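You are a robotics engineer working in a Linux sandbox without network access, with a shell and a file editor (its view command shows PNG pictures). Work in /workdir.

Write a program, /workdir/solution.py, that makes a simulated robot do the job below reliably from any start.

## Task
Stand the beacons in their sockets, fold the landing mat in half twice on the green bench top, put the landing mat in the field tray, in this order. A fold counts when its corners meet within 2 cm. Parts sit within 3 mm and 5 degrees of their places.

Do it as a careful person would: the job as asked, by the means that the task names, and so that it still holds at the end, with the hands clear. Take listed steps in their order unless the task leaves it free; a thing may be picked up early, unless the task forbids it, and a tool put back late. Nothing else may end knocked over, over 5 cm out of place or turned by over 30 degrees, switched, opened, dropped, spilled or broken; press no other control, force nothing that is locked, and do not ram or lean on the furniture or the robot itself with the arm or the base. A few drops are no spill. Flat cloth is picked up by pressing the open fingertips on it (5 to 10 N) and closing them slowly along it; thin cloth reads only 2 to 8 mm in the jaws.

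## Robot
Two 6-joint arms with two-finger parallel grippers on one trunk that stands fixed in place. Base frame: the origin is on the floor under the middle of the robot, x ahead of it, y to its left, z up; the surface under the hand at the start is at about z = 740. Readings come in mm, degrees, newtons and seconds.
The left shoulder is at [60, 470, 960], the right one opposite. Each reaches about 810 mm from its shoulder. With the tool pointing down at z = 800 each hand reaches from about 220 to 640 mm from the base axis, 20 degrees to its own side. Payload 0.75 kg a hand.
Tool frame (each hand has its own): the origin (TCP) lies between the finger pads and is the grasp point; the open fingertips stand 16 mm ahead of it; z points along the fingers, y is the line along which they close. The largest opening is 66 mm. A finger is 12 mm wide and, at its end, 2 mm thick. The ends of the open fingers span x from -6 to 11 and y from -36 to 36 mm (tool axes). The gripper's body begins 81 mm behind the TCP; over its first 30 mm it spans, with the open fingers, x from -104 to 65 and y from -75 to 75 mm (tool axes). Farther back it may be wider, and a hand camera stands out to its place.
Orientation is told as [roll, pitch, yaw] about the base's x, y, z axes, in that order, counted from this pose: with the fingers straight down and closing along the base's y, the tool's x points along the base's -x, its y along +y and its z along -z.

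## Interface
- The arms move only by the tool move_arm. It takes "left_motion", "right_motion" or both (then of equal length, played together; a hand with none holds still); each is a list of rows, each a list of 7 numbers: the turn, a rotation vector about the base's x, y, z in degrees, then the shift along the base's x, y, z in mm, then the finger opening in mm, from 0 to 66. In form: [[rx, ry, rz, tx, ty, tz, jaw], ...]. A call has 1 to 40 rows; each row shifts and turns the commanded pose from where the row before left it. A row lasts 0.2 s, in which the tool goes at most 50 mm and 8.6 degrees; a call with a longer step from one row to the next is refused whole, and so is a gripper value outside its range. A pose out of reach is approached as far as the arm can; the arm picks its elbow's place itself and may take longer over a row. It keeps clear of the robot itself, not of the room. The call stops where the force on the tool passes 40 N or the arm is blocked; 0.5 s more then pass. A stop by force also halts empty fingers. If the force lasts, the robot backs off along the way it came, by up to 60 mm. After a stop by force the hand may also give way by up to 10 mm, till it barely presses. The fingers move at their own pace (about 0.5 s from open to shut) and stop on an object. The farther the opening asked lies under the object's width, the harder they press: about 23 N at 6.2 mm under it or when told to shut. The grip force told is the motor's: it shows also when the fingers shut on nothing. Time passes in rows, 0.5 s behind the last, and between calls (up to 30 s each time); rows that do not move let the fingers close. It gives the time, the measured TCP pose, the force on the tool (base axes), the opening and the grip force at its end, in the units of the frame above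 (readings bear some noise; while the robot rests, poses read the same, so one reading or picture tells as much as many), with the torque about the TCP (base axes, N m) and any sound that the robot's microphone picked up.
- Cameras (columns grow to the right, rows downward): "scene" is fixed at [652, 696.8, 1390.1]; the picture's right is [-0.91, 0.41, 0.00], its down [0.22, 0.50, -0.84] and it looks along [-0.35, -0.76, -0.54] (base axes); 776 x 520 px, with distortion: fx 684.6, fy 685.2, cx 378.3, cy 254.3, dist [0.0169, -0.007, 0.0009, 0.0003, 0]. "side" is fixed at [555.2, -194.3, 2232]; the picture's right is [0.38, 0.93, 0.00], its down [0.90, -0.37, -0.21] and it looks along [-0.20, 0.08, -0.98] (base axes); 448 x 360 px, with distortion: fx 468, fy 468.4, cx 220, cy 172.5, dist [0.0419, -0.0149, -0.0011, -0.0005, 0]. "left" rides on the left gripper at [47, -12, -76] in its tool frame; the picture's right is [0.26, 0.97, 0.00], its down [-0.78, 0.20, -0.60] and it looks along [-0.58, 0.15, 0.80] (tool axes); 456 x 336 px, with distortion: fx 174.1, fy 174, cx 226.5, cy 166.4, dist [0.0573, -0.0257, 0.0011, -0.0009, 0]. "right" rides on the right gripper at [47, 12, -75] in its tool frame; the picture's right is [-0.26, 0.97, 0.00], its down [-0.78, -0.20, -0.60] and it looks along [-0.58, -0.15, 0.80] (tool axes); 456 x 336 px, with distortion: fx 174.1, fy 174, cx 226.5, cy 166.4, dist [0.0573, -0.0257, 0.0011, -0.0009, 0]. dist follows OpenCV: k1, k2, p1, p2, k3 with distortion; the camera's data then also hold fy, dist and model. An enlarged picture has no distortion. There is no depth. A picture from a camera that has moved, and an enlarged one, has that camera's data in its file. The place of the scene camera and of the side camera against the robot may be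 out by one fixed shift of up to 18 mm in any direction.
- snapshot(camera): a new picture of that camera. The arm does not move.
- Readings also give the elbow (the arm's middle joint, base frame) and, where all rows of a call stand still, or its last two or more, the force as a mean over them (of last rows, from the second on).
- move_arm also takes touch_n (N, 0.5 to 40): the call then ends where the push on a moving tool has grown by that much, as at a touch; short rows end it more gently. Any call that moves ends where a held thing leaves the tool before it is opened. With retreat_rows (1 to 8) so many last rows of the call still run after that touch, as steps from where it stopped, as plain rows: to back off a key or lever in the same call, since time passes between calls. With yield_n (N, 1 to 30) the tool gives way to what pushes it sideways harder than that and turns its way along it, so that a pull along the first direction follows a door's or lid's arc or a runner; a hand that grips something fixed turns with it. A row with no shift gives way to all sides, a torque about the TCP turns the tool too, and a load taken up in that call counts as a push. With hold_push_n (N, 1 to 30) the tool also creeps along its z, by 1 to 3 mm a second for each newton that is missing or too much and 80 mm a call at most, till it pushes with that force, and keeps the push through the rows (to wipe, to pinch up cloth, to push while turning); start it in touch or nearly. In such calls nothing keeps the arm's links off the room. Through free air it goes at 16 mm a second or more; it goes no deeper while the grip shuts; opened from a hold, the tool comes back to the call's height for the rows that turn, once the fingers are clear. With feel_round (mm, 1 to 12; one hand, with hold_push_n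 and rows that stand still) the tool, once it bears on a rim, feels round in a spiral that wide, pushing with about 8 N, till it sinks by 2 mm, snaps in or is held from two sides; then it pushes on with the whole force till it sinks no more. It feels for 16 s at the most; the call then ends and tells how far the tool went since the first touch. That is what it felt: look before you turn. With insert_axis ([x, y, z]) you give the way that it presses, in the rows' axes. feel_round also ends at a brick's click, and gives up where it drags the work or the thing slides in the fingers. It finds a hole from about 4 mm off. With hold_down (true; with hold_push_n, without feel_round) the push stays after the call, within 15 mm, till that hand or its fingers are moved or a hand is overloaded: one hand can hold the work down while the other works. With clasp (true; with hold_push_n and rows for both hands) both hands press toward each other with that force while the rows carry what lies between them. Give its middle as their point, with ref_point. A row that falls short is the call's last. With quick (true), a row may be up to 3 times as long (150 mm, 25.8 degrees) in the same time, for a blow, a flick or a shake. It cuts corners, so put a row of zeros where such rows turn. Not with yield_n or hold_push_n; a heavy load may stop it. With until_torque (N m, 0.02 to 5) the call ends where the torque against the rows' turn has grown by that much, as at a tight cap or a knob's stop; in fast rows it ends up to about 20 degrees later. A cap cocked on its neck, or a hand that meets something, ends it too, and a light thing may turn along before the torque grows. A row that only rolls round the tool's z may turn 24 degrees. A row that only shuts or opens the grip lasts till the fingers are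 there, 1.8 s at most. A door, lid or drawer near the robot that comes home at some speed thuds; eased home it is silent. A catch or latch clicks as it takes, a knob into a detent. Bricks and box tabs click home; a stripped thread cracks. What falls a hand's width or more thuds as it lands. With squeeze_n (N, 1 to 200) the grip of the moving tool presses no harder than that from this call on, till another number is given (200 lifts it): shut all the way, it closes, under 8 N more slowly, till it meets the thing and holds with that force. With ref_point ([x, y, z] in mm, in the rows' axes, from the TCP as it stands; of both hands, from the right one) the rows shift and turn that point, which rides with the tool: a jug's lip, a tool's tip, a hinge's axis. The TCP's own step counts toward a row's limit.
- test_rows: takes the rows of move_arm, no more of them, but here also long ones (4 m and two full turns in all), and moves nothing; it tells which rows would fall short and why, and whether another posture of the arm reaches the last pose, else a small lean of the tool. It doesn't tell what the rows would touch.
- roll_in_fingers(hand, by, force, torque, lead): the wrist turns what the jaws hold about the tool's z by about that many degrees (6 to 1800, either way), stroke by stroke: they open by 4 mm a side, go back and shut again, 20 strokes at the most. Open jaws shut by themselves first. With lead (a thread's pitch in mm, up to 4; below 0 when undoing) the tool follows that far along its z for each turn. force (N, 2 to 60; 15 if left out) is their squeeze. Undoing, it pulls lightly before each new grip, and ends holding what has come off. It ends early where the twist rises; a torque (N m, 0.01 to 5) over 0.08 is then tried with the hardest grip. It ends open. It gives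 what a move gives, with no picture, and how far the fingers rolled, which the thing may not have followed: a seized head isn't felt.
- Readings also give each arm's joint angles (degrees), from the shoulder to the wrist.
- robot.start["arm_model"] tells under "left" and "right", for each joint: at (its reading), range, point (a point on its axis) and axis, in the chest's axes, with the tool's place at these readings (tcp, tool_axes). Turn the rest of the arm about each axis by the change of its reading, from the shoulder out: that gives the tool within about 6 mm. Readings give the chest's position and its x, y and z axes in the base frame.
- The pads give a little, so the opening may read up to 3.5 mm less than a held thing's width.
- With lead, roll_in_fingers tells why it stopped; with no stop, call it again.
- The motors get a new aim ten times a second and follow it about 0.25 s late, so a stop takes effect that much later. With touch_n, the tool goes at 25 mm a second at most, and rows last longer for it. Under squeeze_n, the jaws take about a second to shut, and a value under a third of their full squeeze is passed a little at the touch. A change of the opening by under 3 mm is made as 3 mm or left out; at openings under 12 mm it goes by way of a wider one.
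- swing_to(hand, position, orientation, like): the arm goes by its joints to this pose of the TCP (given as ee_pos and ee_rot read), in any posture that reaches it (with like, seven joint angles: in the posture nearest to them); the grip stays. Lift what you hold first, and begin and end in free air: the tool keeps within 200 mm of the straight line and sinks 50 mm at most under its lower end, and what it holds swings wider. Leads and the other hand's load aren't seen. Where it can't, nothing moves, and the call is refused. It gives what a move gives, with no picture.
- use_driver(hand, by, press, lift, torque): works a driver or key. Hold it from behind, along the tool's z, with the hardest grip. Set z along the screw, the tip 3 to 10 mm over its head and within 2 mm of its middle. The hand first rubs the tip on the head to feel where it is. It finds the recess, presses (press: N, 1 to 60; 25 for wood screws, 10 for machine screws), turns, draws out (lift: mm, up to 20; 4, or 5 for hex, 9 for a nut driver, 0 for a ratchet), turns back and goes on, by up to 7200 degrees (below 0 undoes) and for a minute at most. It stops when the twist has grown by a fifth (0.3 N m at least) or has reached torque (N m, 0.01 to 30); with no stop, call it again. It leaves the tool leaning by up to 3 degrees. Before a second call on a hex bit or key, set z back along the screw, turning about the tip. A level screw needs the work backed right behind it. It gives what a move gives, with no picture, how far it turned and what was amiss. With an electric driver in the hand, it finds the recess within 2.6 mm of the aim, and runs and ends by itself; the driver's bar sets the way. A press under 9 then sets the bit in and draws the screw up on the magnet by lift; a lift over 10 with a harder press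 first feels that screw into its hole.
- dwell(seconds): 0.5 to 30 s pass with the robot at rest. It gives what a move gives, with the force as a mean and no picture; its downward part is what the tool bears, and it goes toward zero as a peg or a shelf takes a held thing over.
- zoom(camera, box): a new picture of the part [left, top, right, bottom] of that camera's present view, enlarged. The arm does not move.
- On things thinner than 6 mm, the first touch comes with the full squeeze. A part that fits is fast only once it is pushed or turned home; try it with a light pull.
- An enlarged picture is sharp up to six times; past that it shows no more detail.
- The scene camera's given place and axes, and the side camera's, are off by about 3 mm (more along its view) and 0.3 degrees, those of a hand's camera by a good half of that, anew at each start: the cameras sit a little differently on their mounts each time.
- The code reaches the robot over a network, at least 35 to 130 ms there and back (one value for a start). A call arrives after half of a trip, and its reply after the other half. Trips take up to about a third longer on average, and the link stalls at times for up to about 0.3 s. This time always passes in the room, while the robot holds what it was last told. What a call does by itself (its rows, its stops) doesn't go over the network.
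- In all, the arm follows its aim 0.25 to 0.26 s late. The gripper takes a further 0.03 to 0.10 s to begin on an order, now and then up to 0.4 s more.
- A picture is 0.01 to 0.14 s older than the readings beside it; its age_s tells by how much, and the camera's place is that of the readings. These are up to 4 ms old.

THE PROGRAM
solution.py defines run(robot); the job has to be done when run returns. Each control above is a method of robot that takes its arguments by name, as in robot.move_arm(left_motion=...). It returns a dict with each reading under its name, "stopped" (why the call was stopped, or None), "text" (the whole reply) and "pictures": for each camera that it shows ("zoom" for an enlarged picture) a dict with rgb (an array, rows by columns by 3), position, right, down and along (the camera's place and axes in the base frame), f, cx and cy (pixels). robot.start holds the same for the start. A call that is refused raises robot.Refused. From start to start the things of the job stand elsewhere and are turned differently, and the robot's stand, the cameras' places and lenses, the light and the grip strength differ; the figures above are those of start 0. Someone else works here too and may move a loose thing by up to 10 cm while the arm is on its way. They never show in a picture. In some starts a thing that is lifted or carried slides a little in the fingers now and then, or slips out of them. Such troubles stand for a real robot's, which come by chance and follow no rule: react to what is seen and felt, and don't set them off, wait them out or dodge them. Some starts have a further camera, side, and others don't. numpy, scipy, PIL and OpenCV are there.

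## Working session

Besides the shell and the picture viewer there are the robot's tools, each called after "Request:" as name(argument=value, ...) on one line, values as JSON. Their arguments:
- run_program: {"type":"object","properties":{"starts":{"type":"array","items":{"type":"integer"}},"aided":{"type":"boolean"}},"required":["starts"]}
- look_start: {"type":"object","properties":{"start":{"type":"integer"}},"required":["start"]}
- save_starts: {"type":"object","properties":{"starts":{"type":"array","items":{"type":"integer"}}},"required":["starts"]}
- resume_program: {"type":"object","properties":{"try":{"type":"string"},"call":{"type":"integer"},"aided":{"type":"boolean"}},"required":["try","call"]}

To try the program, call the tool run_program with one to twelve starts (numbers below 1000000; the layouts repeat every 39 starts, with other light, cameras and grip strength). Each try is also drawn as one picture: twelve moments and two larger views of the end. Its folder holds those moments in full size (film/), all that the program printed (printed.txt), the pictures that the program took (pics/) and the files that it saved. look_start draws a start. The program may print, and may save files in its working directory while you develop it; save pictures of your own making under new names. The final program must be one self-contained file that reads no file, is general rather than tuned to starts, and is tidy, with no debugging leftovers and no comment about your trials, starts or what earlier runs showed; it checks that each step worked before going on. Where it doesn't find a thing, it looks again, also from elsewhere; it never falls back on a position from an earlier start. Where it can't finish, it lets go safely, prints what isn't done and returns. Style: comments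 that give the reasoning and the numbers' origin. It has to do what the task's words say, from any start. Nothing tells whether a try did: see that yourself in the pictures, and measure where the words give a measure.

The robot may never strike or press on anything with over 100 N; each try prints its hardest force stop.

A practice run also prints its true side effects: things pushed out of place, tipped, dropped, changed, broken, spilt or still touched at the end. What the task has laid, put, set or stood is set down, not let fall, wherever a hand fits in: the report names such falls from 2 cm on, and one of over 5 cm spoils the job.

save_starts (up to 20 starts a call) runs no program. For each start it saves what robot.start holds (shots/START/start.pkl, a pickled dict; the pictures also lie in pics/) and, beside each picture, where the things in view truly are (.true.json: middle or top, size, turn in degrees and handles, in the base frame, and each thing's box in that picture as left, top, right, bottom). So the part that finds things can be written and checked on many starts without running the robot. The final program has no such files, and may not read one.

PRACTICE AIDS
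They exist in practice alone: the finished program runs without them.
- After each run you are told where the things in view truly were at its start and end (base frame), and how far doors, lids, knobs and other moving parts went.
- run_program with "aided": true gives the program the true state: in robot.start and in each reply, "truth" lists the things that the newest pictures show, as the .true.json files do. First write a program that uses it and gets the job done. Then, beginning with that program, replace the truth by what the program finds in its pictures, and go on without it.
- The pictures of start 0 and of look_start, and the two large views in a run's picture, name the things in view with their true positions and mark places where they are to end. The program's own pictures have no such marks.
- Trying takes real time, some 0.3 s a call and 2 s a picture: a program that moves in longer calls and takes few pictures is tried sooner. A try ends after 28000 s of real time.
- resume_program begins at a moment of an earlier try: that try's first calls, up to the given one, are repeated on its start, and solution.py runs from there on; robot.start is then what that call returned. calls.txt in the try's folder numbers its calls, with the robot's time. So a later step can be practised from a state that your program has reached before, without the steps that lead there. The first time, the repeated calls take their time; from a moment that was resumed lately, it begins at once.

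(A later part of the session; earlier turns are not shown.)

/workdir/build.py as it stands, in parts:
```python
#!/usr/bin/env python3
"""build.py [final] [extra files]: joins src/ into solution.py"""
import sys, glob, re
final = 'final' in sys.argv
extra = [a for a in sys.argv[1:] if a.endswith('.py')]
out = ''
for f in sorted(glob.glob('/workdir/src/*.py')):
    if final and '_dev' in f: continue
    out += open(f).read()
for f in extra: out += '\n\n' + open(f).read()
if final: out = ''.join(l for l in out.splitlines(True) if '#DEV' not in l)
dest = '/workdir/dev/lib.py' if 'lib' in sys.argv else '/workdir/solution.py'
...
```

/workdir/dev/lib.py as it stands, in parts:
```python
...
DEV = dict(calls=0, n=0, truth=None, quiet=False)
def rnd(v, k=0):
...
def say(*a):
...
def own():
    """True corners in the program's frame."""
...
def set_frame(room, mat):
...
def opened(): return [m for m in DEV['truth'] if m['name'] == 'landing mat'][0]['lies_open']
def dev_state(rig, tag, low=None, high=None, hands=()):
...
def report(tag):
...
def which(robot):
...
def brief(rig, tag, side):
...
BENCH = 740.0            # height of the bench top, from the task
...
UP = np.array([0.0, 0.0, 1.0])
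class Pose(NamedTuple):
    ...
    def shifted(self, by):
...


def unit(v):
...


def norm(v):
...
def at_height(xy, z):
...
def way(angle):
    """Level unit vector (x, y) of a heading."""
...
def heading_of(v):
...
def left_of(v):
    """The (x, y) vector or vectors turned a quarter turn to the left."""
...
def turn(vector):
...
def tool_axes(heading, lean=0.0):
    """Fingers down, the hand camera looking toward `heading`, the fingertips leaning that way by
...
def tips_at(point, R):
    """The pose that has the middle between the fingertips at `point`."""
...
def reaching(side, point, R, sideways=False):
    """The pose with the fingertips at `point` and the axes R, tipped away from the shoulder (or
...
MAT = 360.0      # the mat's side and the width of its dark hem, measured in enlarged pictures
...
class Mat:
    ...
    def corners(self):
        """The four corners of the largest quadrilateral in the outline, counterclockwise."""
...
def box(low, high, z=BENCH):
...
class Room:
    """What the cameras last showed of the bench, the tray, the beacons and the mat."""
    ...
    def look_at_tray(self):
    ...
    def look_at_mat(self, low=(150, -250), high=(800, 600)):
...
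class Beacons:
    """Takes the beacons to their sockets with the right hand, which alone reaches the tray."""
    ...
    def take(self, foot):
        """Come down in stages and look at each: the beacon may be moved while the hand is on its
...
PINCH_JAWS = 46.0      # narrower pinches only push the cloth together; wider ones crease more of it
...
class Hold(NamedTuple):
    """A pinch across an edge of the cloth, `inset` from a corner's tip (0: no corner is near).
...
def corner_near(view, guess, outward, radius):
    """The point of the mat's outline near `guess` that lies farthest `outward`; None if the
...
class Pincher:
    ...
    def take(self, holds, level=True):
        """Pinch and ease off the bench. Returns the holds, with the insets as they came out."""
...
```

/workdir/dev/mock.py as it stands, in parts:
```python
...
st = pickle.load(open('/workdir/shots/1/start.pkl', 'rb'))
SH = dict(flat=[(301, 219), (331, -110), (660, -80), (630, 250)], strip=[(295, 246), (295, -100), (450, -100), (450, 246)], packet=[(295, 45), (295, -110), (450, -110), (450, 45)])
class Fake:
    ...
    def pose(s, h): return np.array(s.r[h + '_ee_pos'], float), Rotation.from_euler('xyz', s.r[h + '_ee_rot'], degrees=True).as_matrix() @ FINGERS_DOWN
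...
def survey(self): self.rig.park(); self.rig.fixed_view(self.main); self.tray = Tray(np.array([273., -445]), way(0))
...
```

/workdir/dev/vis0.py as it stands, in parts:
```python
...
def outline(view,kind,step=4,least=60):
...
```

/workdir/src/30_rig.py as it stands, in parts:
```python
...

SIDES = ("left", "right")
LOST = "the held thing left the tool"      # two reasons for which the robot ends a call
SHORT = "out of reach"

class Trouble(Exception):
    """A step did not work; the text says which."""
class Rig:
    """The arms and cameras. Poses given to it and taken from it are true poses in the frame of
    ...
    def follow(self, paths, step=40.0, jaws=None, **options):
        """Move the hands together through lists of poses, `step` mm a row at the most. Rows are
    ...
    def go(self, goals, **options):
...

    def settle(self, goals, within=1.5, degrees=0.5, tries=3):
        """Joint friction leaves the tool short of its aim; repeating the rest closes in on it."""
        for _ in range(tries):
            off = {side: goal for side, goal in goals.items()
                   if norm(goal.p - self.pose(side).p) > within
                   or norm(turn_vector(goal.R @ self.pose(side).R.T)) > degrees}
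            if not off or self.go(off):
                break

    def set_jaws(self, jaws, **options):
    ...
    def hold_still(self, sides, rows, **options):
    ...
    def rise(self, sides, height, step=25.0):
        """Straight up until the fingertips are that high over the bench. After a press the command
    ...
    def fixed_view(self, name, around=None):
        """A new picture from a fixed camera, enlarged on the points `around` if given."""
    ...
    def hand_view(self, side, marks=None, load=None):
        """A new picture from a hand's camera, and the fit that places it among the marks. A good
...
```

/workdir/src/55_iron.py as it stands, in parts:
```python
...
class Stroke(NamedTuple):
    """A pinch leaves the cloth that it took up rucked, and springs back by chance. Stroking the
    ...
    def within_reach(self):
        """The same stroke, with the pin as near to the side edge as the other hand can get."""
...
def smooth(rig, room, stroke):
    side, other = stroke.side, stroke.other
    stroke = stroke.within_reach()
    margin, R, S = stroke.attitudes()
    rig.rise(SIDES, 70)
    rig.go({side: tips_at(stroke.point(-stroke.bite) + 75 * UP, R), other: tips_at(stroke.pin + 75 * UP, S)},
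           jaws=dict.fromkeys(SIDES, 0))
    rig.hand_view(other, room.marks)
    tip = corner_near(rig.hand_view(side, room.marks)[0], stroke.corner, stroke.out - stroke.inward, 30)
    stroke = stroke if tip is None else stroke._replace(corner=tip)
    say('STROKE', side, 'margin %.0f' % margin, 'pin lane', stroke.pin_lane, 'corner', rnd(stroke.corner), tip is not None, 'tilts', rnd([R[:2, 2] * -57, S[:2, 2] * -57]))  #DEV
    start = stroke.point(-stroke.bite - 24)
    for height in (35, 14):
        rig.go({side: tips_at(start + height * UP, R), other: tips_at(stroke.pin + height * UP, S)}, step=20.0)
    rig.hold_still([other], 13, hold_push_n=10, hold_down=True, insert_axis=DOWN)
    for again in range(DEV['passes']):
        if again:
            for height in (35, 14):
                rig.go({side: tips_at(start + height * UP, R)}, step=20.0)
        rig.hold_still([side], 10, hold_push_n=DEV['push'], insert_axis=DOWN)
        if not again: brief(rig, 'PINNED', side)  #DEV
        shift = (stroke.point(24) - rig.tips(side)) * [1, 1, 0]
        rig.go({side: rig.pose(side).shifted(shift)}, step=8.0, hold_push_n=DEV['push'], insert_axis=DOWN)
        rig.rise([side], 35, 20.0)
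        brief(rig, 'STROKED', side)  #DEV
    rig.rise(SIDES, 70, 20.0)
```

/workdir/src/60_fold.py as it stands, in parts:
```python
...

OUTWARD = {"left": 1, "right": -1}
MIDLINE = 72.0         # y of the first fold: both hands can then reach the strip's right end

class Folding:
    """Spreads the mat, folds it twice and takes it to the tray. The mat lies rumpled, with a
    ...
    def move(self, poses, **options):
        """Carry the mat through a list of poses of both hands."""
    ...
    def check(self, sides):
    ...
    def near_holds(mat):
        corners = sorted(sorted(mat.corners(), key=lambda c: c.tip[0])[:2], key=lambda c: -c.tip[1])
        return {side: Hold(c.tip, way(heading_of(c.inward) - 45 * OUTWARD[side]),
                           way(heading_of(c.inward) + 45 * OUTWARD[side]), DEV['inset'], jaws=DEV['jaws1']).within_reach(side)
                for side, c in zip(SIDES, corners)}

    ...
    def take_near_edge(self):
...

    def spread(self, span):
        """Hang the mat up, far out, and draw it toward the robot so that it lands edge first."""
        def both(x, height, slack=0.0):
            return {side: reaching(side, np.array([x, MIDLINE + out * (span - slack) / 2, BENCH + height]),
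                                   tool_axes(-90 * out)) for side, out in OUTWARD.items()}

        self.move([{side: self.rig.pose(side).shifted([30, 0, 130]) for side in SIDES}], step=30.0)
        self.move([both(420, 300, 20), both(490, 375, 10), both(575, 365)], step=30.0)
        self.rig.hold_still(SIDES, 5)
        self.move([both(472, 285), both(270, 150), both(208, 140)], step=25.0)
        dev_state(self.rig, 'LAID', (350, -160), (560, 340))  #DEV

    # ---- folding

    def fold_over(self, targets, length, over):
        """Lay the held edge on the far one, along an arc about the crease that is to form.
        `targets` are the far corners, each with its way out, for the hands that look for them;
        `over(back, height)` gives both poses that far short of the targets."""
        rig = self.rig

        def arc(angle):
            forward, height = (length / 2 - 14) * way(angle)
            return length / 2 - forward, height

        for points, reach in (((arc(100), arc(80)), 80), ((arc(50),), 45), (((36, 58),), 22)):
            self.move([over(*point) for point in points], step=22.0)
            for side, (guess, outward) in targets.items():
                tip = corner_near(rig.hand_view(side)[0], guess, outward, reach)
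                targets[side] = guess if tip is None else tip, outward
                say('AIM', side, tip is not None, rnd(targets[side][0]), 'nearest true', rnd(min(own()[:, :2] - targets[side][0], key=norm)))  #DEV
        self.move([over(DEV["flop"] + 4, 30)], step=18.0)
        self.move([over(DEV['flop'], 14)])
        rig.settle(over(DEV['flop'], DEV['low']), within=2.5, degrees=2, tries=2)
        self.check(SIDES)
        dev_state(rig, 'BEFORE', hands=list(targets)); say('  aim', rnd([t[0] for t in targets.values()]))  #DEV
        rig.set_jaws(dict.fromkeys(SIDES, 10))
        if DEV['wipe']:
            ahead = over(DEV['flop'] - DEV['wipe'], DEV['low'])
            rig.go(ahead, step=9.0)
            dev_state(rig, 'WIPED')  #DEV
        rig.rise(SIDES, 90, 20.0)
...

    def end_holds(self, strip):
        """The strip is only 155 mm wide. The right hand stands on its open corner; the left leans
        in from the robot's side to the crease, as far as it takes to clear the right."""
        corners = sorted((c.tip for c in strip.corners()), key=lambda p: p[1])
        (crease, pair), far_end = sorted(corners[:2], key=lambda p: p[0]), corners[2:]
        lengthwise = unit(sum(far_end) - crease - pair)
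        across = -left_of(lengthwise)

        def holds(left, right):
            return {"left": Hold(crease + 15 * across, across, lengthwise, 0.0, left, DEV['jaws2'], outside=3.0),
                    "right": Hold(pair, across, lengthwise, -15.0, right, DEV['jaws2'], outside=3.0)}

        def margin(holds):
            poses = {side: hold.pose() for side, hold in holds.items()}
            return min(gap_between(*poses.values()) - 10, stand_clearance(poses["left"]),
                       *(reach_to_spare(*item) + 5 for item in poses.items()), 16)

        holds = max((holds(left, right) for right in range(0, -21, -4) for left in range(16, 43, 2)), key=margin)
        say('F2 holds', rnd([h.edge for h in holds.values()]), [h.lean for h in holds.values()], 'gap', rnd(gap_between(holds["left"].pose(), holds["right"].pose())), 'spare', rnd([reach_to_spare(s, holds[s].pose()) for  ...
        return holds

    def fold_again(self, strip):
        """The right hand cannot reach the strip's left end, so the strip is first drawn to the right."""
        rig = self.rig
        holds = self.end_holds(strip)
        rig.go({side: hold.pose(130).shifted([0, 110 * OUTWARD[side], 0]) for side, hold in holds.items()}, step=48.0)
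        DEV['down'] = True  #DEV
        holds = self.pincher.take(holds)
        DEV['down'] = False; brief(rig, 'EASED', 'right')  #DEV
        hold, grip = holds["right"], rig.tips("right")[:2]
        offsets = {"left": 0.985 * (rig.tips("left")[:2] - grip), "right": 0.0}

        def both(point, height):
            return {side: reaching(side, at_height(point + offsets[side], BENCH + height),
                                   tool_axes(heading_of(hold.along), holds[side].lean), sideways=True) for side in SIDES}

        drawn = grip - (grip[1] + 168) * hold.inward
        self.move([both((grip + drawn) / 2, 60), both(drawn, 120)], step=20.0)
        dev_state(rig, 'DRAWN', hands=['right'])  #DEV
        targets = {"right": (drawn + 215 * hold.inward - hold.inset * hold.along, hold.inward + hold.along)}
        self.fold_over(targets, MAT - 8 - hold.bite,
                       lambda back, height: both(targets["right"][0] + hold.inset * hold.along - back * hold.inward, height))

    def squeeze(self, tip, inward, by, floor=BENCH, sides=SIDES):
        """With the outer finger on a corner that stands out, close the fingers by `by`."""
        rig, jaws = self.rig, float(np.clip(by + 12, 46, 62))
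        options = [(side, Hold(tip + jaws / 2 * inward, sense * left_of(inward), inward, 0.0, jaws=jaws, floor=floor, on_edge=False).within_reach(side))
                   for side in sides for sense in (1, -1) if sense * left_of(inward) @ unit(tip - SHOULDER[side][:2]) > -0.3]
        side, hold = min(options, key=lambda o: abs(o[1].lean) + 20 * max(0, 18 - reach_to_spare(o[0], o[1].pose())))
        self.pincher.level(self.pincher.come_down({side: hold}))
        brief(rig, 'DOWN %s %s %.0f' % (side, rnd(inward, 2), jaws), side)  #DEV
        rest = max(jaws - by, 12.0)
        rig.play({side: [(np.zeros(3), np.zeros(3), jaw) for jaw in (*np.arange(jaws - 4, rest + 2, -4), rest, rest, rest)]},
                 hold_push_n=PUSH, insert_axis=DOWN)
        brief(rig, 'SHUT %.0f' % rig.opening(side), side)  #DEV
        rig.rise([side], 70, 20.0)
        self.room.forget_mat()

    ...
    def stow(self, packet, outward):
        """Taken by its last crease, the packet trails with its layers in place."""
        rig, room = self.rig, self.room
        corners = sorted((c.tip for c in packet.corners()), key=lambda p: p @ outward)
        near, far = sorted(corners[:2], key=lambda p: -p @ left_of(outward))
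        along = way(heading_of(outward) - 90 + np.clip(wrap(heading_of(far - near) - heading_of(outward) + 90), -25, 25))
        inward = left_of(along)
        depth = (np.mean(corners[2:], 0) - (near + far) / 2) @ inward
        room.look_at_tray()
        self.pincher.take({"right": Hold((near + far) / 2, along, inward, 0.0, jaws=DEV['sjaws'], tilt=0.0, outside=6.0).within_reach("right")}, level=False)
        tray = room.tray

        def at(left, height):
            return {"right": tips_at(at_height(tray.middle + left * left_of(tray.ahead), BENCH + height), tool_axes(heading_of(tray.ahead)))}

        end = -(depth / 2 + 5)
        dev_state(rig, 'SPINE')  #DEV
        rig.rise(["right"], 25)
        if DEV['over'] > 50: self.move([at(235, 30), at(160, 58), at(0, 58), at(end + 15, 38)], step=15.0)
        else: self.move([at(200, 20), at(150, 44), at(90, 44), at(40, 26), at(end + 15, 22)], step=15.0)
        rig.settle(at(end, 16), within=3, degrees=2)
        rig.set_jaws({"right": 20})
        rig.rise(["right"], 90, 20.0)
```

```bash
cd /workdir; python3 - <<'E'
p='src/55_iron.py'; s=open(p).read()
s=s.replace("""    rig.go({side: tips_at(stroke.point(-stroke.bite) + 75 * UP, R), other: tips_at(stroke.pin + 75 * UP, S)},
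           jaws=dict.fromkeys(SIDES, 0))
""","""    rig.go_apart({side: tips_at(stroke.point(-stroke.bite - 10) + 75 * UP, R), other: tips_at(stroke.pin + 75 * UP, S)},
                 jaws=dict.fromkeys(SIDES, 0))
""")
open(p,'w').write(s)
p='src/30_rig.py'; s=open(p).read()
s=s.replace("""    def settle(self""","""    def go_apart(self, goals, **options):
        \"\"\"Both hands to new poses, well apart while they turn.\"\"\"
        wide = {side: np.array([0.0, 90.0 * OUTWARD[side], 0.0]) for side in SIDES}
        return self.follow({side: [self.pose(side).shifted(wide[side]), goal.shifted(wide[side]), goal]
                            for side, goal in goals.items()}, step=48.0, **options)

    def settle(self""")
s=s.replace("""SIDES = ("left", "right")
""","""SIDES = ("left", "right")
OUTWARD = {"left": 1, "right": -1}
""")
open(p,'w').write(s)

p='src/60_fold.py'; s=open(p).read()
s=s.replace("""OUTWARD = {"left": 1, "right": -1}
""","")
s=s.replace("""MIDLINE = 72.0 ""","""FAR_EDGE = 478.0       # x of the spread mat's far edge: the crease then lies clear of the robot's stand
MIDLINE = 72.0 """)
s=s.replace("DEV['inset'], jaws=DEV['jaws1'])","jaws={'left': 54.0, 'right': PINCH_JAWS}[side])")
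a=s.index("    def spread(self, span):"); b=s.index("    def end_holds(self")
s=s[:a]+'''    def spread(self, span):
        """Hang the mat up, far out, and draw it toward the robot so that it lands edge first.
        Returns its far corners."""
        rig = self.rig

        def both(x, height, slack=0.0):
            return {side: reaching(side, np.array([x, MIDLINE + out * (span - slack) / 2, BENCH + height]),
                                   tool_axes(-90 * out)) for side, out in OUTWARD.items()}

        self.move([{side: rig.pose(side).shifted([30, 0, 130]) for side in SIDES}], step=30.0)
        self.move([both(420, 300, 20), both(490, 375, 10), both(590, 365)], step=30.0)
        rig.hold_still(SIDES, 5)
        self.move([both(487, 285), both(390, 220), both(262, 105)], step=25.0)
        dev_state(rig, 'LAID', (350, -160), (600, 340))  #DEV
        far = {}
        for side, out in OUTWARD.items():
            guess = np.array([FAR_EDGE + 30, MIDLINE + out * (MAT / 2 - 5)])
            tips = (corner_near(rig.fixed_view(name, box(guess - 120, guess + 120)), guess, np.array([1.0, out]), 90)
                    for name in rig.fixed)
            far[side] = next((tip for tip in tips if tip is not None), guess)
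        draw = {side: np.array([np.clip(FAR_EDGE - far[side][0], -55, 0), 0.0]) for side in SIDES}
        say('FAR', rnd(list(far.values())), 'draw', rnd(list(draw.values())))  #DEV
        self.move([{side: rig.pose(side).shifted(at_height(draw[side], 0)) for side in SIDES}], step=20.0)
        return {side: far[side] + draw[side] for side in SIDES}

    # ---- folding

    def fold_over(self, targets, reach, over):
        """Lay the held edge down `reach` beyond the crease that is to form, along an arc about it.
        `targets` are the far corners, each with its way out, for the hands that look for them;
        `over(back, height)` gives both poses that far short of where they are to let go."""
        rig = self.rig

        def arc(angle):
            forward, height = (reach - 10) * way(angle)
            return reach - forward, height

        for points, radius in (((arc(100), arc(80)), 70), ((arc(50),), 45), (((30, 54),), 22)):
            self.move([over(*point) for point in points], step=22.0)
            for side, (guess, outward) in targets.items():
                tip = corner_near(rig.hand_view(side)[0], guess, outward, radius)
                targets[side] = guess if tip is None else tip, outward
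                say('AIM', side, tip is not None, rnd(targets[side][0]), 'nearest true', rnd(min(own()[:, :2] - targets[side][0], key=norm)))  #DEV
        self.move([over(14, 25)], step=18.0)
        self.move([over(3, 13)])
        rig.settle(over(0, 9), within=2.5, degrees=2, tries=2)
        self.check(SIDES)
        dev_state(rig, 'BEFORE', hands=list(targets)); say('  aim', rnd([t[0] for t in targets.values()]), 'off', rnd([rig.pose(s).p - over(0, 9)[s].p for s in SIDES]))  #DEV
        rig.set_jaws(dict.fromkeys(SIDES, 10))
        if DEV['wipe']:
            rig.go(over(-DEV['wipe'], 9), step=9.0)
        rig.rise(SIDES, 70, 20.0)
        dev_state(rig, 'LET', hands=list(targets))  #DEV

    def fold_once(self):
        holds = self.take_near_edge()
        insets = {side: hold.inset + 1 for side, hold in holds.items()}
        span = MAT + 2 - sum(insets.values())
        far = self.spread(span - 3)
        targets = {side: (far[side], np.array([1.0, out])) for side, out in OUTWARD.items()}

        def along():
            return unit(targets["left"][0] - targets["right"][0])

        def over(back, height):
            extra = max(0.0, norm(targets["left"][0] - targets["right"][0]) - sum(insets.values()) - span) / 2
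            return {side: reaching(side, at_height(targets[side][0] - out * (insets[side] + extra) * along()
                                                   + (back + holds[side].bite - 2) * left_of(along()), BENCH + height),
                                   tool_axes(heading_of(-out * along()))) for side, out in OUTWARD.items()}

        self.fold_over(targets, MAT / 2 - holds["left"].bite + 2, over)
        for side in ("right", "left"):
            smooth(self.rig, self.room, Stroke(side, targets[side][0], -left_of(along()), -OUTWARD[side] * along(),
                                               MAT / 2, holds[side].bite, DEV['lane']))

'''+s[b:]
s=s.replace("The strip is only 155 mm wide.","The strip is only 180 mm wide.")
a=s.index("        rig.go({side: hold.pose(130)"); b=s.index("    def squeeze(self")
s=s[:a]+'''        rig.go({side: hold.pose(130).shifted([0, 110 * OUTWARD[side], 0]) for side, hold in holds.items()}, step=48.0)
        DEV['down'] = True  #DEV
        holds = self.pincher.take(holds)
        DEV['down'] = False; brief(rig, 'EASED', 'right')  #DEV
        hold, grip = holds["right"], rig.tips("right")[:2]
        width = (grip - rig.tips("left")[:2]) @ hold.along
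        offsets = {"left": -0.985 * width * hold.along, "right": 0.0}

        def both(point, height):
            return {side: reaching(side, at_height(point + offsets[side], BENCH + height),
                                   tool_axes(heading_of(hold.along), holds[side].lean), sideways=True) for side in SIDES}

        drawn = grip - (grip[1] + 165) * hold.inward
        self.move([both((grip + drawn) / 2, 55), both(drawn, 100)], step=20.0)
        dev_state(rig, 'DRAWN', hands=['right'])  #DEV
        targets = {"right": (drawn + 255 * hold.inward - hold.inset * hold.along, hold.inward + hold.along)}
        self.fold_over(targets, MAT / 2 - hold.bite + 2, lambda back, height: both(
            targets["right"][0] + hold.inset * hold.along - (back + hold.bite - 2) * hold.inward, height))
        corner = targets["right"][0]
        smooth(rig, self.room, Stroke("left", corner, hold.inward, -hold.along, MAT / 2, hold.bite, DEV['lane']))
        dev_state(rig, 'F2a', hands=['left']); report('F2a=')  #DEV
        DEV['passes'] = 1  #DEV
        smooth(rig, self.room, Stroke("left", corner - MAT / 2 * hold.along, hold.inward, hold.along, MAT / 2, hold.bite, 16.0))

'''+s[b:]
a=s.index("        room.look_at_tray()\n        self.pincher.take({\"right\"")
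s=s[:a]+'''        room.look_at_tray()
        share, path = DEV['stow']
        grip = near + share * (far - near)
        self.pincher.take({"right": Hold(grip, along, inward, 0.0, jaws=32.0, tilt=0.0, outside=6.0).within_reach("right")}, level=False)
        tray = room.tray

        def at(ahead, left, height, yaw=0):
            return {"right": tips_at(at_height(tray.middle + ahead * tray.ahead + left * left_of(tray.ahead), BENCH + height), tool_axes(heading_of(tray.ahead) + yaw))}

        dev_state(rig, 'SPINE'); report('S0=')  #DEV
        rig.rise(["right"], 22)
        for number, point in enumerate(path):
            self.move([at(*point)], step=15.0)
            c = rig.tips('right')[:2] + [0, 70]; dev_state(rig, 'W%d' % number, c - 150, c + 150); report('W%d=' % number)  #DEV
        rig.settle(at(*path[-1][:2], 14, *path[-1][3:]), within=3, degrees=2)
        rig.set_jaws({"right": 20})
        rig.rise(["right"], 90, 20.0)
'''
open(p,'w').write(s)
E
cat > dev/e23.py <<'E'
STARTS = [1, 17, 3, 6, 7, 20, 11, 14, 16, 19, 24, 33]
def run(robot):
    try: job(robot)
    except Trouble as t: say('GAVE UP', t); print('GAVE UP', t)
STOWS = dict(a=(0.5, [(0, 230, 24), (0, 150, 56), (0, 50, 56), (0, -92, 24)]),
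             d=(0.75, [(20, 230, 24), (24, 150, 56), (32, 50, 56), (45, -92, 24)]),
             c=(0.12, [(0, 230, 24, 10), (0, 150, 50, 10), (-25, 50, 50, 0), (-72, -98, 24, -10)]),
             h=(0.5, [(0, 230, 24), (0, 160, 105), (0, 60, 105), (0, -92, 24)]))
def job(robot):
    n = STARTS.index(which(robot)); DEV['quiet'] = True
    DEV['jaws2'] = 56.0; DEV['push'] = (2.0, 5.0)[n % 2]; DEV['lane'] = (9.0, 18.0)[n // 2 % 2]; DEV['wipe'] = (25, 25, 0)[n // 4]; DEV['passes'] = 2
    kind = 'dcadchdcadch'[n]; DEV['stow'] = STOWS[kind]
    say('VAR push', DEV['push'], 'lane', DEV['lane'], 'wipe', DEV['wipe'], 'stow', kind)
    rig = Rig(robot); room = Room(rig); room.survey(); set_frame(room, room.look_at_mat())
    Beacons(rig, room).run(); say('BEACONS done', rig.readings['clock'])
    f = Folding(rig, room)
    f.fold_once()
    strip = f.look((200, -200), (600, 320)); t = own(); dev_state(rig, 'F1', (270, -140), (520, 280))
    say('FOLD1 err', rnd(t[0] - t[3]), rnd(t[1] - t[2]), 'open', opened())
    f.fold_again(strip)
    def look(tag, low=(200, -260), high=(560, 200)):
        packet = f.look(low, high); c = packet.outline.mean(0); dev_state(rig, tag, c - 125, c + 125); report(tag + '='); return packet
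    packet = look('F2')
    if spread(own()) > 90: raise Trouble('fold 2')
    f.stow(packet, way(90)); c = room.tray.middle; look('IN', c - 140, c + 140)
E
./build.py dev/e23.py; sed -i 's/(295, 246), (295, -100), (450, -100), (450, 246)/(298, 246), (298, -100), (478, -100), (478, 246)/; s/(295, 45), (295, -110), (450, -110), (450, 45)/(298, 90), (298, -90), (478, -90), (478, 90)/' dev/mock.py; time python3 dev/mock.py 0 1; grep -v "^ [0-9]* t=\|TEXT\|  fit\|  corner\|  edge" /tmp/mock/log.txt | cut -c1-200 | head -70
```

```text
/workdir/solution.py 1793 lines
GAVE UP the mat was not found
GAVE UP the mat was not found
VAR push 2.0 lane 9.0 wipe 25 stow d
  TRUE mat [[301, 219, 740], [331, -110, 740], [660, -80, 740], [630, 250, 740]] top 750 open 0.5
mat [[659, -78], [628, 249], [302, 217], [333, -109]] area 0.84 True
frame [0, 0] [1, -2]
BEACONS done 3.3000000000000003
mat [[659, -78], [628, 249], [302, 217], [333, -109]] area 0.84 True
  LEVEL left z 0.0 off -1.0 [(2.8, 0), (2.1, 0), (1.4, 0), (0.7, 0), (0.0, -40)]
  LEVEL right z -0.3 off -1.0 [(2.8, 0), (2.1, 0), (1.4, 0), (0.7, 0), (0.0, -40)]
PINCH [('left', 1.7, 16, 13, [325, 207, 760]), ('right', 1.7, 16, 13, [348, -95, 760])]
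  TRUE mat [[298, 246, 740], [298, -100, 740], [478, -100, 740], [478, 246, 740]] top 750 open 0.5
LAID [[299, 245, 0], [298, -101, 0], [478, -101, 0], [479, 245, 0]] tips [[262, 238, 105], [262, -93, 105]] far 345 open 0.5
FAR [[478, 244], [477, -100]] draw [[0, 0], [0, 0]]
AIM left True [477, 244] nearest true [2, 1]
AIM right True [476, -99] nearest true [2, -2]
AIM left True [477, 244] nearest true [2, 1]
AIM right True [476, -100] nearest true [2, -1]
AIM left True [477, 245] nearest true [2, 0]
AIM right True [476, -100] nearest true [2, -1]
BEFORE [[299, 245, 0], [298, -101, 0], [478, -101, 0], [479, 245, 0]] tips [[429, 231, 9], [436, -86, 9]] far 345 open 0.5
  aim [[477, 245], [476, -100]] off [[0, 0, 0], [0, 0, 0]]
LET [[299, 245, 0], [298, -101, 0], [478, -101, 0], [479, 245, 0]] tips [[454, 231, 70], [461, -86, 70]] far 345 open 0.5
STROKE right margin 4 pin lane 16.0 corner [476, -100] True tilts [[13, -21], [-14, 30]]
  PINNED [[-112, 333, 0], [-112, -13, 0], [68, -13, 0], [68, 333, 0]] tips [410, -88, 0] spread 390
  STROKED [[-201, 337, 0], [-202, -8, 0], [-22, -8, 0], [-21, 337, 0]] tips [500, -92, 35] spread 390
  STROKED [[-201, 337, 0], [-202, -8, 0], [-22, -8, 0], [-21, 337, 0]] tips [500, -92, 35] spread 390
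STROKE left margin 2 pin lane 52.0 corner [478, 244] True tilts [[14, 6], [-15, -37]]
  PINNED [[-108, 30, 0], [-108, -316, 0], [72, -316, 0], [72, 30, 0]] tips [407, 215, 0] spread 390
  STROKED [[-203, 4, 0], [-203, -342, 0], [-23, -342, 0], [-23, 4, 0]] tips [501, 241, 35] spread 390
  STROKED [[-203, 4, 0], [-203, -342, 0], [-23, -342, 0], [-23, 4, 0]] tips [501, 241, 35] spread 390
mat [[478, -98], [478, 243], [299, 244], [299, -99]] area 0.48 True
F1 [[299, 245, 0], [298, -101, 0], [478, -101, 0], [479, 245, 0]] tips [[235, 625, 294], [235, -625, 294]] far 345 open 0.5
FOLD1 err [-180, 0, 0] [-180, 0, 0] open 0.5
F2 holds [[314, -99], [463, -98]] [22, 0] gap 26 spare [11, 40] stand 36
  LEVEL left z -0.1 off -0.9 [(2.6, 0), (1.9, 0), (1.3, 0), (0.6, 0), (0.0, -40)]
  LEVEL right z 0.1 off -1.0 [(2.8, 0), (2.1, 0), (1.4, 0), (0.7, 0), (0.0, -40)]
  DOWN [[-162, 321, 0], [-163, -25, 0], [17, -25, 0], [18, 321, 0]] tips [461, -76, 0] spread 390
  SHUT 1.7 [[-162, 321, 0], [-163, -25, 0], [17, -25, 0], [18, 321, 0]] tips [461, -76, 0] spread 390
PINCH [('left', 1.7, 16, 0, [314, -76, 760]), ('right', 1.7, 16, -15, [461, -76, 760])]
  EASED [[-162, 321, 0], [-163, -25, 0], [17, -25, 0], [18, 321, 0]] tips [461, -76, 20] spread 390
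  TRUE mat [[435, 10, 740], [405, 0, 740], [415, -10, 740], [420, 5, 740]] top 750 open 0.5
DRAWN [[435, 9, 0], [405, -1, 0], [415, -11, 0], [420, 4, 0]] tips [[316, -165, 100], [461, -165, 100]] far 15 open 0.5
AIM right True [478, 88] nearest true [-43, -79]
AIM right True [477, 88] nearest true [-42, -79]
AIM right True [477, 88] nearest true [-42, -79]
BEFORE [[435, 9, 0], [405, -1, 0], [415, -11, 0], [420, 4, 0]] tips [[317, 37, 9], [462, 37, 9]] far 15 open 0.5
  aim [[477, 88]] off [[0, 0, 0], [0, 0, 0]]
LET [[435, 9, 0], [405, -1, 0], [415, -11, 0], [420, 4, 0]] tips [[317, 62, 70], [462, 62, 70]] far 15 open 0.5
STROKE left margin 4 pin lane 16.0 corner [478, 87] True tilts [[2, 14], [9, -32]]
  PINNED [[-30, -1, 0], [-60, -11, 0], [-50, -21, 0], [-45, -6, 0]] tips [466, 10, 0] spread 32
  STROKED [[-35, -102, 0], [-65, -112, 0], [-55, -122, 0], [-50, -107, 0]] tips [470, 111, 35] spread 32
  STROKED [[-35, -102, 0], [-65, -112, 0], [-55, -122, 0], [-50, -107, 0]] tips [470, 111, 35] spread 32
F2a [[435, 9, 0], [405, -1, 0], [415, -11, 0], [420, 4, 0]] tips [[470, 111, 70], [462, -67, 70]] far 15 open 0.5
F2a= [[16, 9, 0], [-14, -1, 0], [-4, -11, 0], [1, 4, 0]] at [419, 1] spread 32 flat 32 open 0.5
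STROKE left margin 4 pin lane 16.0 corner [300, 89] True tilts [[-6, 14], [16, -30]]
  PINNED [[119, -3, 0], [89, -13, 0], [99, -23, 0], [104, -8, 0]] tips [316, 12, 0] spread 32
  STROKED [[119, -104, 0], [89, -114, 0], [99, -124, 0], [104, -109, 0]] tips [316, 113, 35] spread 32
mat [[477, -90], [478, 88], [301, 90], [299, -88]] area 0.25 True
F2 [[435, 9, 0], [405, -1, 0], [415, -11, 0], [420, 4, 0]] tips [[235, 625, 294], [235, -625, 294]] far 15 open 0.5
F2= [[16, 9, 0], [-14, -1, 0], [-4, -11, 0], [1, 4, 0]] at [419, 1] spread 32 flat 32 open 0.5
PINCH [('right', 1.7, 16, 0, [433, -80, 760])]
SPINE [[435, 9, 0], [405, -1, 0], [415, -11, 0], [420, 4, 0]] tips [[235, 625, 294], [433, -80, 20]] far 15 open 0.5
S0= [[16, 9, 0], [-14, -1, 0], [-4, -11, 0], [1, 4, 0]] at [419, 1] spread 32 flat 32 open 0.5
W0 [[435, 9, 0], [405, -1, 0], [415, -11, 0], [420, 4, 0]] tips [[235, 625, 294], [446, -215, 24]] far 15 open 0.5
W0= [[16, 9, 0], [-14, -1, 0], [-4, -11, 0], [1, 4, 0]] at [419, 1] spread 32 flat 32 open 0.5
W1 [[435, 9, 0], [405, -1, 0], [415, -11, 0], [420, 4, 0]] tips [[235, 625, 294], [450, -295, 56]] far 15 open 0.5
W1= [[16, 9, 0], [-14, -1, 0], [-4, -11, 0], [1, 4, 0]] at [419, 1] spread 32 flat 32 open 0.5
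W2 [[435, 9, 0], [405, -1, 0], [415, -11, 0], [420, 4, 0]] tips [[235, 625, 294], [458, -395, 56]] far 15 open 0.5
W2= [[16, 9, 0], [-14, -1, 0], [-4, -11, 0], [1, 4, 0]] at [419, 1] spread 32 flat 32 open 0.5
W3 [[435, 9, 0], [405, -1, 0], [415, -11, 0], [420, 4, 0]] tips [[235, 625, 294], [471, -537, 24]] far 15 open 0.5
W3= [[16, 9, 0], [-14, -1, 0], [-4, -11, 0], [1, 4, 0]] at [419, 1] spread 32 flat 32 open 0.5
real	0m13.346s
user	0m21.032s
sys	0m0.384s
```

```bash
cd /workdir; sed -i "s/rig.hold_still(\[side\], 10, hold_push_n=DEV\['push'\]/rig.hold_still([side], 12, hold_push_n=DEV['push']/" src/55_iron.py; ./build.py dev/e23.py
```

```text
/workdir/solution.py 1793 lines
```

Request:
run_program(starts=[1,17,3,6,7,20,11,14,16,19,24,33], aided=true)

```text
start 1: the program ran to its end; ended at 418 s after 394 calls; force stops 0; side effects: none; picture: runs/035_start1/film.png
truly, at the start (base frame, mm): landing beacon middle [468.0, -121.0, 769.0], turned 71.0 degrees; landing beacon middle [392.0, -150.0, 769.0], turned -169.0 degrees; landing beacon middle [476.0, -273.0, 769.0], turned -33.0 degrees; landing mat middle [494.0, 86.0, 746.0], its own corners [[301.0, 219.0, 740.0], [343.0, -115.0, 753.0], [621.0, 99.0, 741.0], [659.0, 259.0, 740.0]], 81% lying open; green bench top top [548.0, -120.0, 740.0], turned -90.0 degrees; field tray top [426.0, -445.0, 744.0], turned -90.0 degrees; field tray middle [399.0, -445.0, 754.0], turned -90.0 degrees
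truly, at the end (base frame, mm): landing beacon middle [264.0, -376.0, 773.0], turned 75.0 degrees; landing beacon middle [267.0, -448.0, 773.0], turned -167.0 degrees; landing beacon middle [270.0, -520.0, 773.0], turned 44.0 degrees; landing mat middle [472.0, -456.0, 752.0], its own corners [[530.0, -360.0, 746.0], [470.0, -385.0, 750.0], [509.0, -402.0, 755.0], [539.0, -393.0, 763.0]], 14% lying open; green bench top top [548.0, -120.0, 740.0], turned -90.0 degrees; field tray top [420.0, -440.0, 744.0], turned -87.0 degrees; field tray middle [393.0, -441.0, 754.0], turned -87.0 degrees
Trying again: the beacon is not in the fingers

start 17: the program ran to its end; ended at 420 s after 387 calls; force stops 0; side effects: none; picture: runs/035_start17/film.png
truly, at the start (base frame, mm): landing beacon middle [424.0, -99.0, 769.0], turned 54.0 degrees; landing beacon middle [465.0, -223.0, 769.0], turned 15.0 degrees; landing beacon middle [271.0, -117.0, 769.0], turned -71.0 degrees; landing mat middle [494.0, 101.0, 746.0], its own corners [[324.0, 262.0, 740.0], [314.0, -74.0, 753.0], [621.0, 95.0, 741.0], [683.0, 245.0, 740.0]], 81% lying open; green bench top top [548.0, -120.0, 740.0], turned -90.0 degrees; field tray top [426.0, -445.0, 744.0], turned -90.0 degrees; field tray middle [399.0, -445.0, 754.0], turned -90.0 degrees
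truly, at the end (base frame, mm): landing beacon middle [278.0, -371.0, 773.0], turned 45.0 degrees; landing beacon middle [277.0, -516.0, 773.0], turned 15.0 degrees; landing beacon middle [278.0, -443.0, 773.0], turned -72.0 degrees; landing mat middle [453.0, 60.0, 750.0], its own corners [[439.0, 100.0, 744.0], [488.0, 139.0, 740.0], [500.0, 164.0, 742.0], [432.0, 98.0, 740.0]], 15% lying open; green bench top top [548.0, -120.0, 740.0], turned -90.0 degrees; field tray top [430.0, -444.0, 744.0], turned -90.0 degrees; field tray middle [403.0, -444.0, 754.0], turned -90.0 degrees
GAVE UP fold 2

start 3: the program ran to its end; ended at 358 s after 326 calls; force stops 1, the hardest at 40 N; side effects: none; picture: runs/035_start3/film.png
truly, at the start (base frame, mm): landing beacon middle [329.0, -92.0, 770.0], turned -7.0 degrees; landing beacon middle [402.0, -257.0, 769.0], turned 87.0 degrees; landing beacon middle [287.0, -202.0, 769.0], turned 90.0 degrees; landing mat middle [461.0, 110.0, 746.0], its own corners [[249.0, 216.0, 740.0], [343.0, -113.0, 740.0], [581.0, 135.0, 741.0], [598.0, 306.0, 740.0]], 84% lying open; green bench top top [548.0, -120.0, 740.0], turned -90.0 degrees; field tray top [426.0, -445.0, 744.0], turned -90.0 degrees; field tray middle [399.0, -445.0, 754.0], turned -90.0 degrees
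truly, at the end (base frame, mm): landing beacon middle [274.0, -361.0, 773.0], turned -2.0 degrees; landing beacon middle [269.0, -502.0, 773.0], turned 88.0 degrees; landing beacon middle [272.0, -431.0, 773.0], turned 88.0 degrees; landing mat middle [449.0, 103.0, 748.0], its own corners [[469.0, 193.0, 740.0], [498.0, 133.0, 743.0], [526.0, 111.0, 768.0], [494.0, 156.0, 740.0]], 13% lying open; green bench top top [548.0, -120.0, 740.0], turned -90.0 degrees; field tray top [425.0, -437.0, 744.0], turned -92.0 degrees; field tray middle [398.0, -436.0, 754.0], turned -92.0 degrees
GAVE UP fold 2

start 6: the program ran to its end; ended at 526 s after 485 calls; force stops 1, the hardest at 49 N; side effects: none; picture: runs/035_start6/film.png
truly, at the start (base frame, mm): landing beacon middle [551.0, -129.0, 769.0], turned 43.0 degrees; landing beacon middle [634.0, -231.0, 769.0], turned -40.0 degrees; landing beacon middle [537.0, -257.0, 769.0], turned 158.0 degrees; landing mat middle [409.0, 155.0, 746.0], its own corners [[208.0, 274.0, 740.0], [273.0, -57.0, 751.0], [534.0, 176.0, 741.0], [562.0, 339.0, 740.0]], 82% lying open; green bench top top [548.0, -120.0, 740.0], turned -90.0 degrees; field tray top [426.0, -445.0, 744.0], turned -90.0 degrees; field tray middle [399.0, -445.0, 754.0], turned -90.0 degrees
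truly, at the end (base frame, mm): landing beacon middle [245.0, -380.0, 773.0], turned 45.0 degrees; landing beacon middle [247.0, -452.0, 773.0], turned -44.0 degrees; landing beacon middle [250.0, -525.0, 773.0], turned 149.0 degrees; landing mat middle [422.0, 55.0, 750.0], its own corners [[380.0, 71.0, 741.0], [444.0, 157.0, 740.0], [476.0, 145.0, 740.0], [410.0, 86.0, 740.0]], 17% lying open; green bench top top [548.0, -120.0, 740.0], turned -90.0 degrees; field tray top [400.0, -448.0, 744.0], turned -88.0 degrees; field tray middle [373.0, -449.0, 754.0], turned -88.0 degrees
GAVE UP fold 2

start 7: the program ran to its end; ended at 303 s after 283 calls; force stops 0; side effects: landing mat is still touched; picture: runs/035_start7/film.png
truly, at the start (base frame, mm): landing beacon middle [272.0, -239.0, 769.0], turned 27.0 degrees; landing beacon middle [366.0, -99.0, 769.0], turned -70.0 degrees; landing beacon middle [423.0, -178.0, 769.0], turned 81.0 degrees; landing mat middle [480.0, 147.0, 746.0], its own corners [[300.0, 297.0, 740.0], [312.0, -40.0, 753.0], [608.0, 149.0, 741.0], [660.0, 304.0, 740.0]], 81% lying open; green bench top top [548.0, -120.0, 740.0], turned -90.0 degrees; field tray top [426.0, -445.0, 744.0], turned -90.0 degrees; field tray middle [399.0, -445.0, 754.0], turned -90.0 degrees
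truly, at the end (base frame, mm): landing beacon middle [274.0, -517.0, 773.0], turned 19.0 degrees; landing beacon middle [274.0, -372.0, 773.0], turned -74.0 degrees; landing beacon middle [274.0, -444.0, 773.0], turned 79.0 degrees; landing mat middle [423.0, 17.0, 748.0], its own corners [[459.0, 184.0, 750.0], [513.0, -74.0, 774.0], [515.0, -74.0, 773.0], [488.0, 189.0, 740.0]], 39% lying open; green bench top top [548.0, -120.0, 740.0], turned -90.0 degrees; field tray top [427.0, -445.0, 744.0], turned -90.0 degrees; field tray middle [400.0, -445.0, 754.0], turned -90.0 degrees
GAVE UP the mat could not be pinched

start 20: the program ran to its end; ended at 330 s after 325 calls; force stops 2, the hardest at 40 N; side effects: none; picture: runs/035_start20/film.png
truly, at the start (base frame, mm): landing beacon middle [581.0, -246.0, 769.0], turned 111.0 degrees; landing beacon middle [480.0, -294.0, 769.0], turned 92.0 degrees; landing beacon middle [421.0, -218.0, 769.0], turned 106.0 degrees; landing mat middle [477.0, 102.0, 746.0], its own corners [[311.0, 267.0, 740.0], [294.0, -69.0, 752.0], [604.0, 93.0, 741.0], [670.0, 243.0, 740.0]], 82% lying open; green bench top top [548.0, -170.0, 740.0], turned -90.0 degrees; field tray top [426.0, -495.0, 744.0], turned -90.0 degrees; field tray middle [399.0, -495.0, 754.0], turned -90.0 degrees
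truly, at the end (base frame, mm): landing beacon middle [273.0, -425.0, 773.0], turned 111.0 degrees; landing beacon middle [275.0, -569.0, 773.0], turned 93.0 degrees; landing beacon middle [274.0, -497.0, 773.0], turned 107.0 degrees; landing mat middle [376.0, 71.0, 747.0], its own corners [[402.0, 141.0, 740.0], [455.0, 80.0, 747.0], [407.0, -18.0, 747.0], [435.0, 109.0, 740.0]], 16% lying open; green bench top top [548.0, -170.0, 740.0], turned -90.0 degrees; field tray top [426.0, -496.0, 744.0], turned -90.0 degrees; field tray middle [399.0, -496.0, 754.0], turned -90.0 degrees
GAVE UP fold 2

start 11: the program ran to its end; ended at 373 s after 367 calls; force stops 4, the hardest at 66 N; side effects: none; picture: runs/035_start11/film.png
truly, at the start (base frame, mm): landing beacon middle [335.0, -239.0, 769.0], turned 69.0 degrees; landing beacon middle [434.0, -226.0, 769.0], turned 67.0 degrees; landing beacon middle [502.0, -154.0, 769.0], turned 67.0 degrees; landing mat middle [448.0, 129.0, 746.0], its own corners [[281.0, 293.0, 740.0], [266.0, -44.0, 751.0], [574.0, 120.0, 741.0], [640.0, 271.0, 740.0]], 82% lying open; green bench top top [548.0, -120.0, 740.0], turned -90.0 degrees; field tray top [426.0, -445.0, 744.0], turned -90.0 degrees; field tray middle [399.0, -445.0, 754.0], turned -90.0 degrees
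truly, at the end (base frame, mm): landing beacon middle [278.0, -529.0, 773.0], turned 69.0 degrees; landing beacon middle [277.0, -458.0, 773.0], turned 65.0 degrees; landing beacon middle [275.0, -384.0, 773.0], turned 69.0 degrees; landing mat middle [483.0, 133.0, 750.0], its own corners [[540.0, 184.0, 741.0], [551.0, 180.0, 751.0], [562.0, 165.0, 749.0], [553.0, 185.0, 740.0]], 14% lying open; green bench top top [548.0, -120.0, 740.0], turned -90.0 degrees; field tray top [429.0, -453.0, 744.0], turned -89.0 degrees
GAVE UP the mat could not be pinched

start 14: the program ran to its end; ended at 310 s after 299 calls; force stops 0; side effects: none; picture: runs/035_start14/film.png
truly, at the start (base frame, mm): landing beacon middle [407.0, -307.0, 769.0], turned -122.0 degrees; landing beacon middle [339.0, -234.0, 769.0], turned -28.0 degrees; landing beacon middle [316.0, -157.0, 769.0], turned 126.0 degrees; landing mat middle [469.0, 65.0, 746.0], its own corners [[307.0, 235.0, 740.0], [281.0, -102.0, 751.0], [596.0, 51.0, 741.0], [665.0, 204.0, 740.0]], 82% lying open; green bench top top [548.0, -170.0, 740.0], turned -90.0 degrees; field tray top [426.0, -495.0, 744.0], turned -90.0 degrees; field tray middle [399.0, -495.0, 754.0], turned -90.0 degrees
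truly, at the end (base frame, mm): landing beacon middle [274.0, -567.0, 773.0], turned -122.0 degrees; landing beacon middle [274.0, -495.0, 773.0], turned -13.0 degrees; landing beacon middle [273.0, -424.0, 773.0], turned 126.0 degrees; landing mat middle [423.0, 85.0, 750.0], its own corners [[404.0, 152.0, 742.0], [442.0, 129.0, 742.0], [501.0, 63.0, 740.0], [432.0, 163.0, 740.0]], 11% lying open; green bench top top [548.0, -170.0, 740.0], turned -90.0 degrees; field tray top [426.0, -495.0, 744.0], turned -90.0 degrees; field tray middle [399.0, -495.0, 754.0], turned -90.0 degrees
GAVE UP fold 2

start 16: the program ran to its end; ended at 364 s after 355 calls; force stops 0; side effects: none; picture: runs/035_start16/film.png
truly, at the start (base frame, mm): landing beacon middle [328.0, -244.0, 769.0], turned -168.0 degrees; landing beacon middle [367.0, -95.0, 769.0], turned 20.0 degrees; landing beacon middle [492.0, -114.0, 769.0], turned 45.0 degrees; landing mat middle [456.0, 183.0, 746.0], its own corners [[251.0, 296.0, 740.0], [327.0, -33.0, 752.0], [581.0, 209.0, 741.0], [603.0, 371.0, 740.0]], 82% lying open; green bench top top [548.0, -120.0, 740.0], turned -90.0 degrees; field tray top [426.0, -445.0, 744.0], turned -90.0 degrees; field tray middle [399.0, -445.0, 754.0], turned -90.0 degrees
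truly, at the end (base frame, mm): landing beacon middle [271.0, -510.0, 773.0], turned -166.0 degrees; landing beacon middle [273.0, -438.0, 773.0], turned 16.0 degrees; landing beacon middle [274.0, -366.0, 773.0], turned 44.0 degrees; landing mat middle [408.0, -437.0, 753.0], its own corners [[397.0, -321.0, 756.0], [372.0, -402.0, 756.0], [374.0, -402.0, 751.0], [478.0, -338.0, 744.0]], 16% lying open; green bench top top [548.0, -120.0, 740.0], turned -90.0 degrees; field tray top [426.0, -440.0, 744.0], turned -91.0 degrees; field tray middle [399.0, -440.0, 754.0], turned -91.0 degrees

start 19: the program ran to its end; ended at 392 s after 345 calls; force stops 0; side effects: none; picture: runs/035_start19/film.png
truly, at the start (base frame, mm): landing beacon middle [316.0, -177.0, 769.0], turned -125.0 degrees; landing beacon middle [485.0, -252.0, 769.0], turned 173.0 degrees; landing beacon middle [488.0, -166.0, 769.0], turned -165.0 degrees; landing mat middle [478.0, 93.0, 746.0], its own corners [[282.0, 221.0, 740.0], [333.0, -113.0, 753.0], [604.0, 109.0, 741.0], [638.0, 269.0, 740.0]], 81% lying open; green bench top top [548.0, -120.0, 740.0], turned -90.0 degrees; field tray top [426.0, -445.0, 744.0], turned -90.0 degrees; field tray middle [399.0, -445.0, 754.0], turned -90.0 degrees
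truly, at the end (base frame, mm): landing beacon middle [274.0, -518.0, 773.0], turned -125.0 degrees; landing beacon middle [275.0, -445.0, 773.0], turned 153.0 degrees; landing beacon middle [275.0, -374.0, 773.0], turned -165.0 degrees; landing mat middle [463.0, -484.0, 750.0], its own corners [[483.0, -392.0, 746.0], [398.0, -403.0, 744.0], [493.0, -404.0, 751.0], [530.0, -430.0, 762.0]], 15% lying open; green bench top top [548.0, -120.0, 740.0], turned -90.0 degrees; field tray top [428.0, -445.0, 744.0], turned -90.0 degrees; field tray middle [401.0, -445.0, 754.0], turned -90.0 degrees

start 24: the program ran to its end; ended at 388 s after 357 calls; force stops 0; side effects: none; picture: runs/035_start24/film.png
truly, at the start (base frame, mm): landing beacon middle [364.0, -251.0, 769.0], turned 166.0 degrees; landing beacon middle [421.0, -139.0, 769.0], turned 14.0 degrees; landing beacon middle [504.0, -220.0, 769.0], turned 31.0 degrees; landing mat middle [472.0, 88.0, 746.0], its own corners [[341.0, 282.0, 740.0], [258.0, -44.0, 752.0], [594.0, 55.0, 741.0], [688.0, 189.0, 740.0]], 81% lying open; green bench top top [548.0, -120.0, 740.0], turned -90.0 degrees; field tray top [426.0, -445.0, 744.0], turned -90.0 degrees; field tray middle [399.0, -445.0, 754.0], turned -90.0 degrees
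truly, at the end (base frame, mm): landing beacon middle [274.0, -524.0, 773.0], turned 165.0 degrees; landing beacon middle [273.0, -381.0, 773.0], turned 15.0 degrees; landing beacon middle [274.0, -453.0, 773.0], turned 37.0 degrees; landing mat middle [405.0, -470.0, 751.0], its own corners [[495.0, -385.0, 745.0], [417.0, -438.0, 757.0], [416.0, -433.0, 754.0], [512.0, -419.0, 746.0]], 13% lying open; green bench top top [548.0, -120.0, 740.0], turned -90.0 degrees; field tray top [427.0, -451.0, 744.0], turned -90.0 degrees; field tray middle [400.0, -451.0, 754.0], turned -90.0 degrees

start 33: the program ran to its end; ended at 312 s after 299 calls; force stops 0; side effects: landing mat is still touched; picture: runs/035_start33/film.png
truly, at the start (base frame, mm): landing beacon middle [564.0, -150.0, 769.0], turned -107.0 degrees; landing beacon middle [364.0, -136.0, 769.0], turned 24.0 degrees; landing beacon middle [494.0, -253.0, 769.0], turned 145.0 degrees; landing mat middle [409.0, 142.0, 746.0], its own corners [[268.0, 329.0, 740.0], [203.0, -2.0, 751.0], [533.0, 114.0, 741.0], [620.0, 254.0, 740.0]], 81% lying open; green bench top top [548.0, -120.0, 740.0], turned -90.0 degrees; field tray top [426.0, -445.0, 744.0], turned -90.0 degrees; field tray middle [399.0, -445.0, 754.0], turned -90.0 degrees
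truly, at the end (base frame, mm): landing beacon middle [273.0, -372.0, 773.0], turned -105.0 degrees; landing beacon middle [274.0, -445.0, 773.0], turned 28.0 degrees; landing beacon middle [274.0, -517.0, 773.0], turned 145.0 degrees; landing mat middle [417.0, 8.0, 753.0], its own corners [[450.0, 160.0, 752.0], [484.0, -78.0, 783.0], [503.0, -78.0, 777.0], [477.0, 174.0, 740.0]], 32% lying open; green bench top top [548.0, -120.0, 740.0], turned -90.0 degrees; field tray top [426.0, -445.0, 744.0], turned -90.0 degrees; field tray middle [399.0, -445.0, 754.0], turned -90.0 degrees
GAVE UP the mat could not be pinched
```

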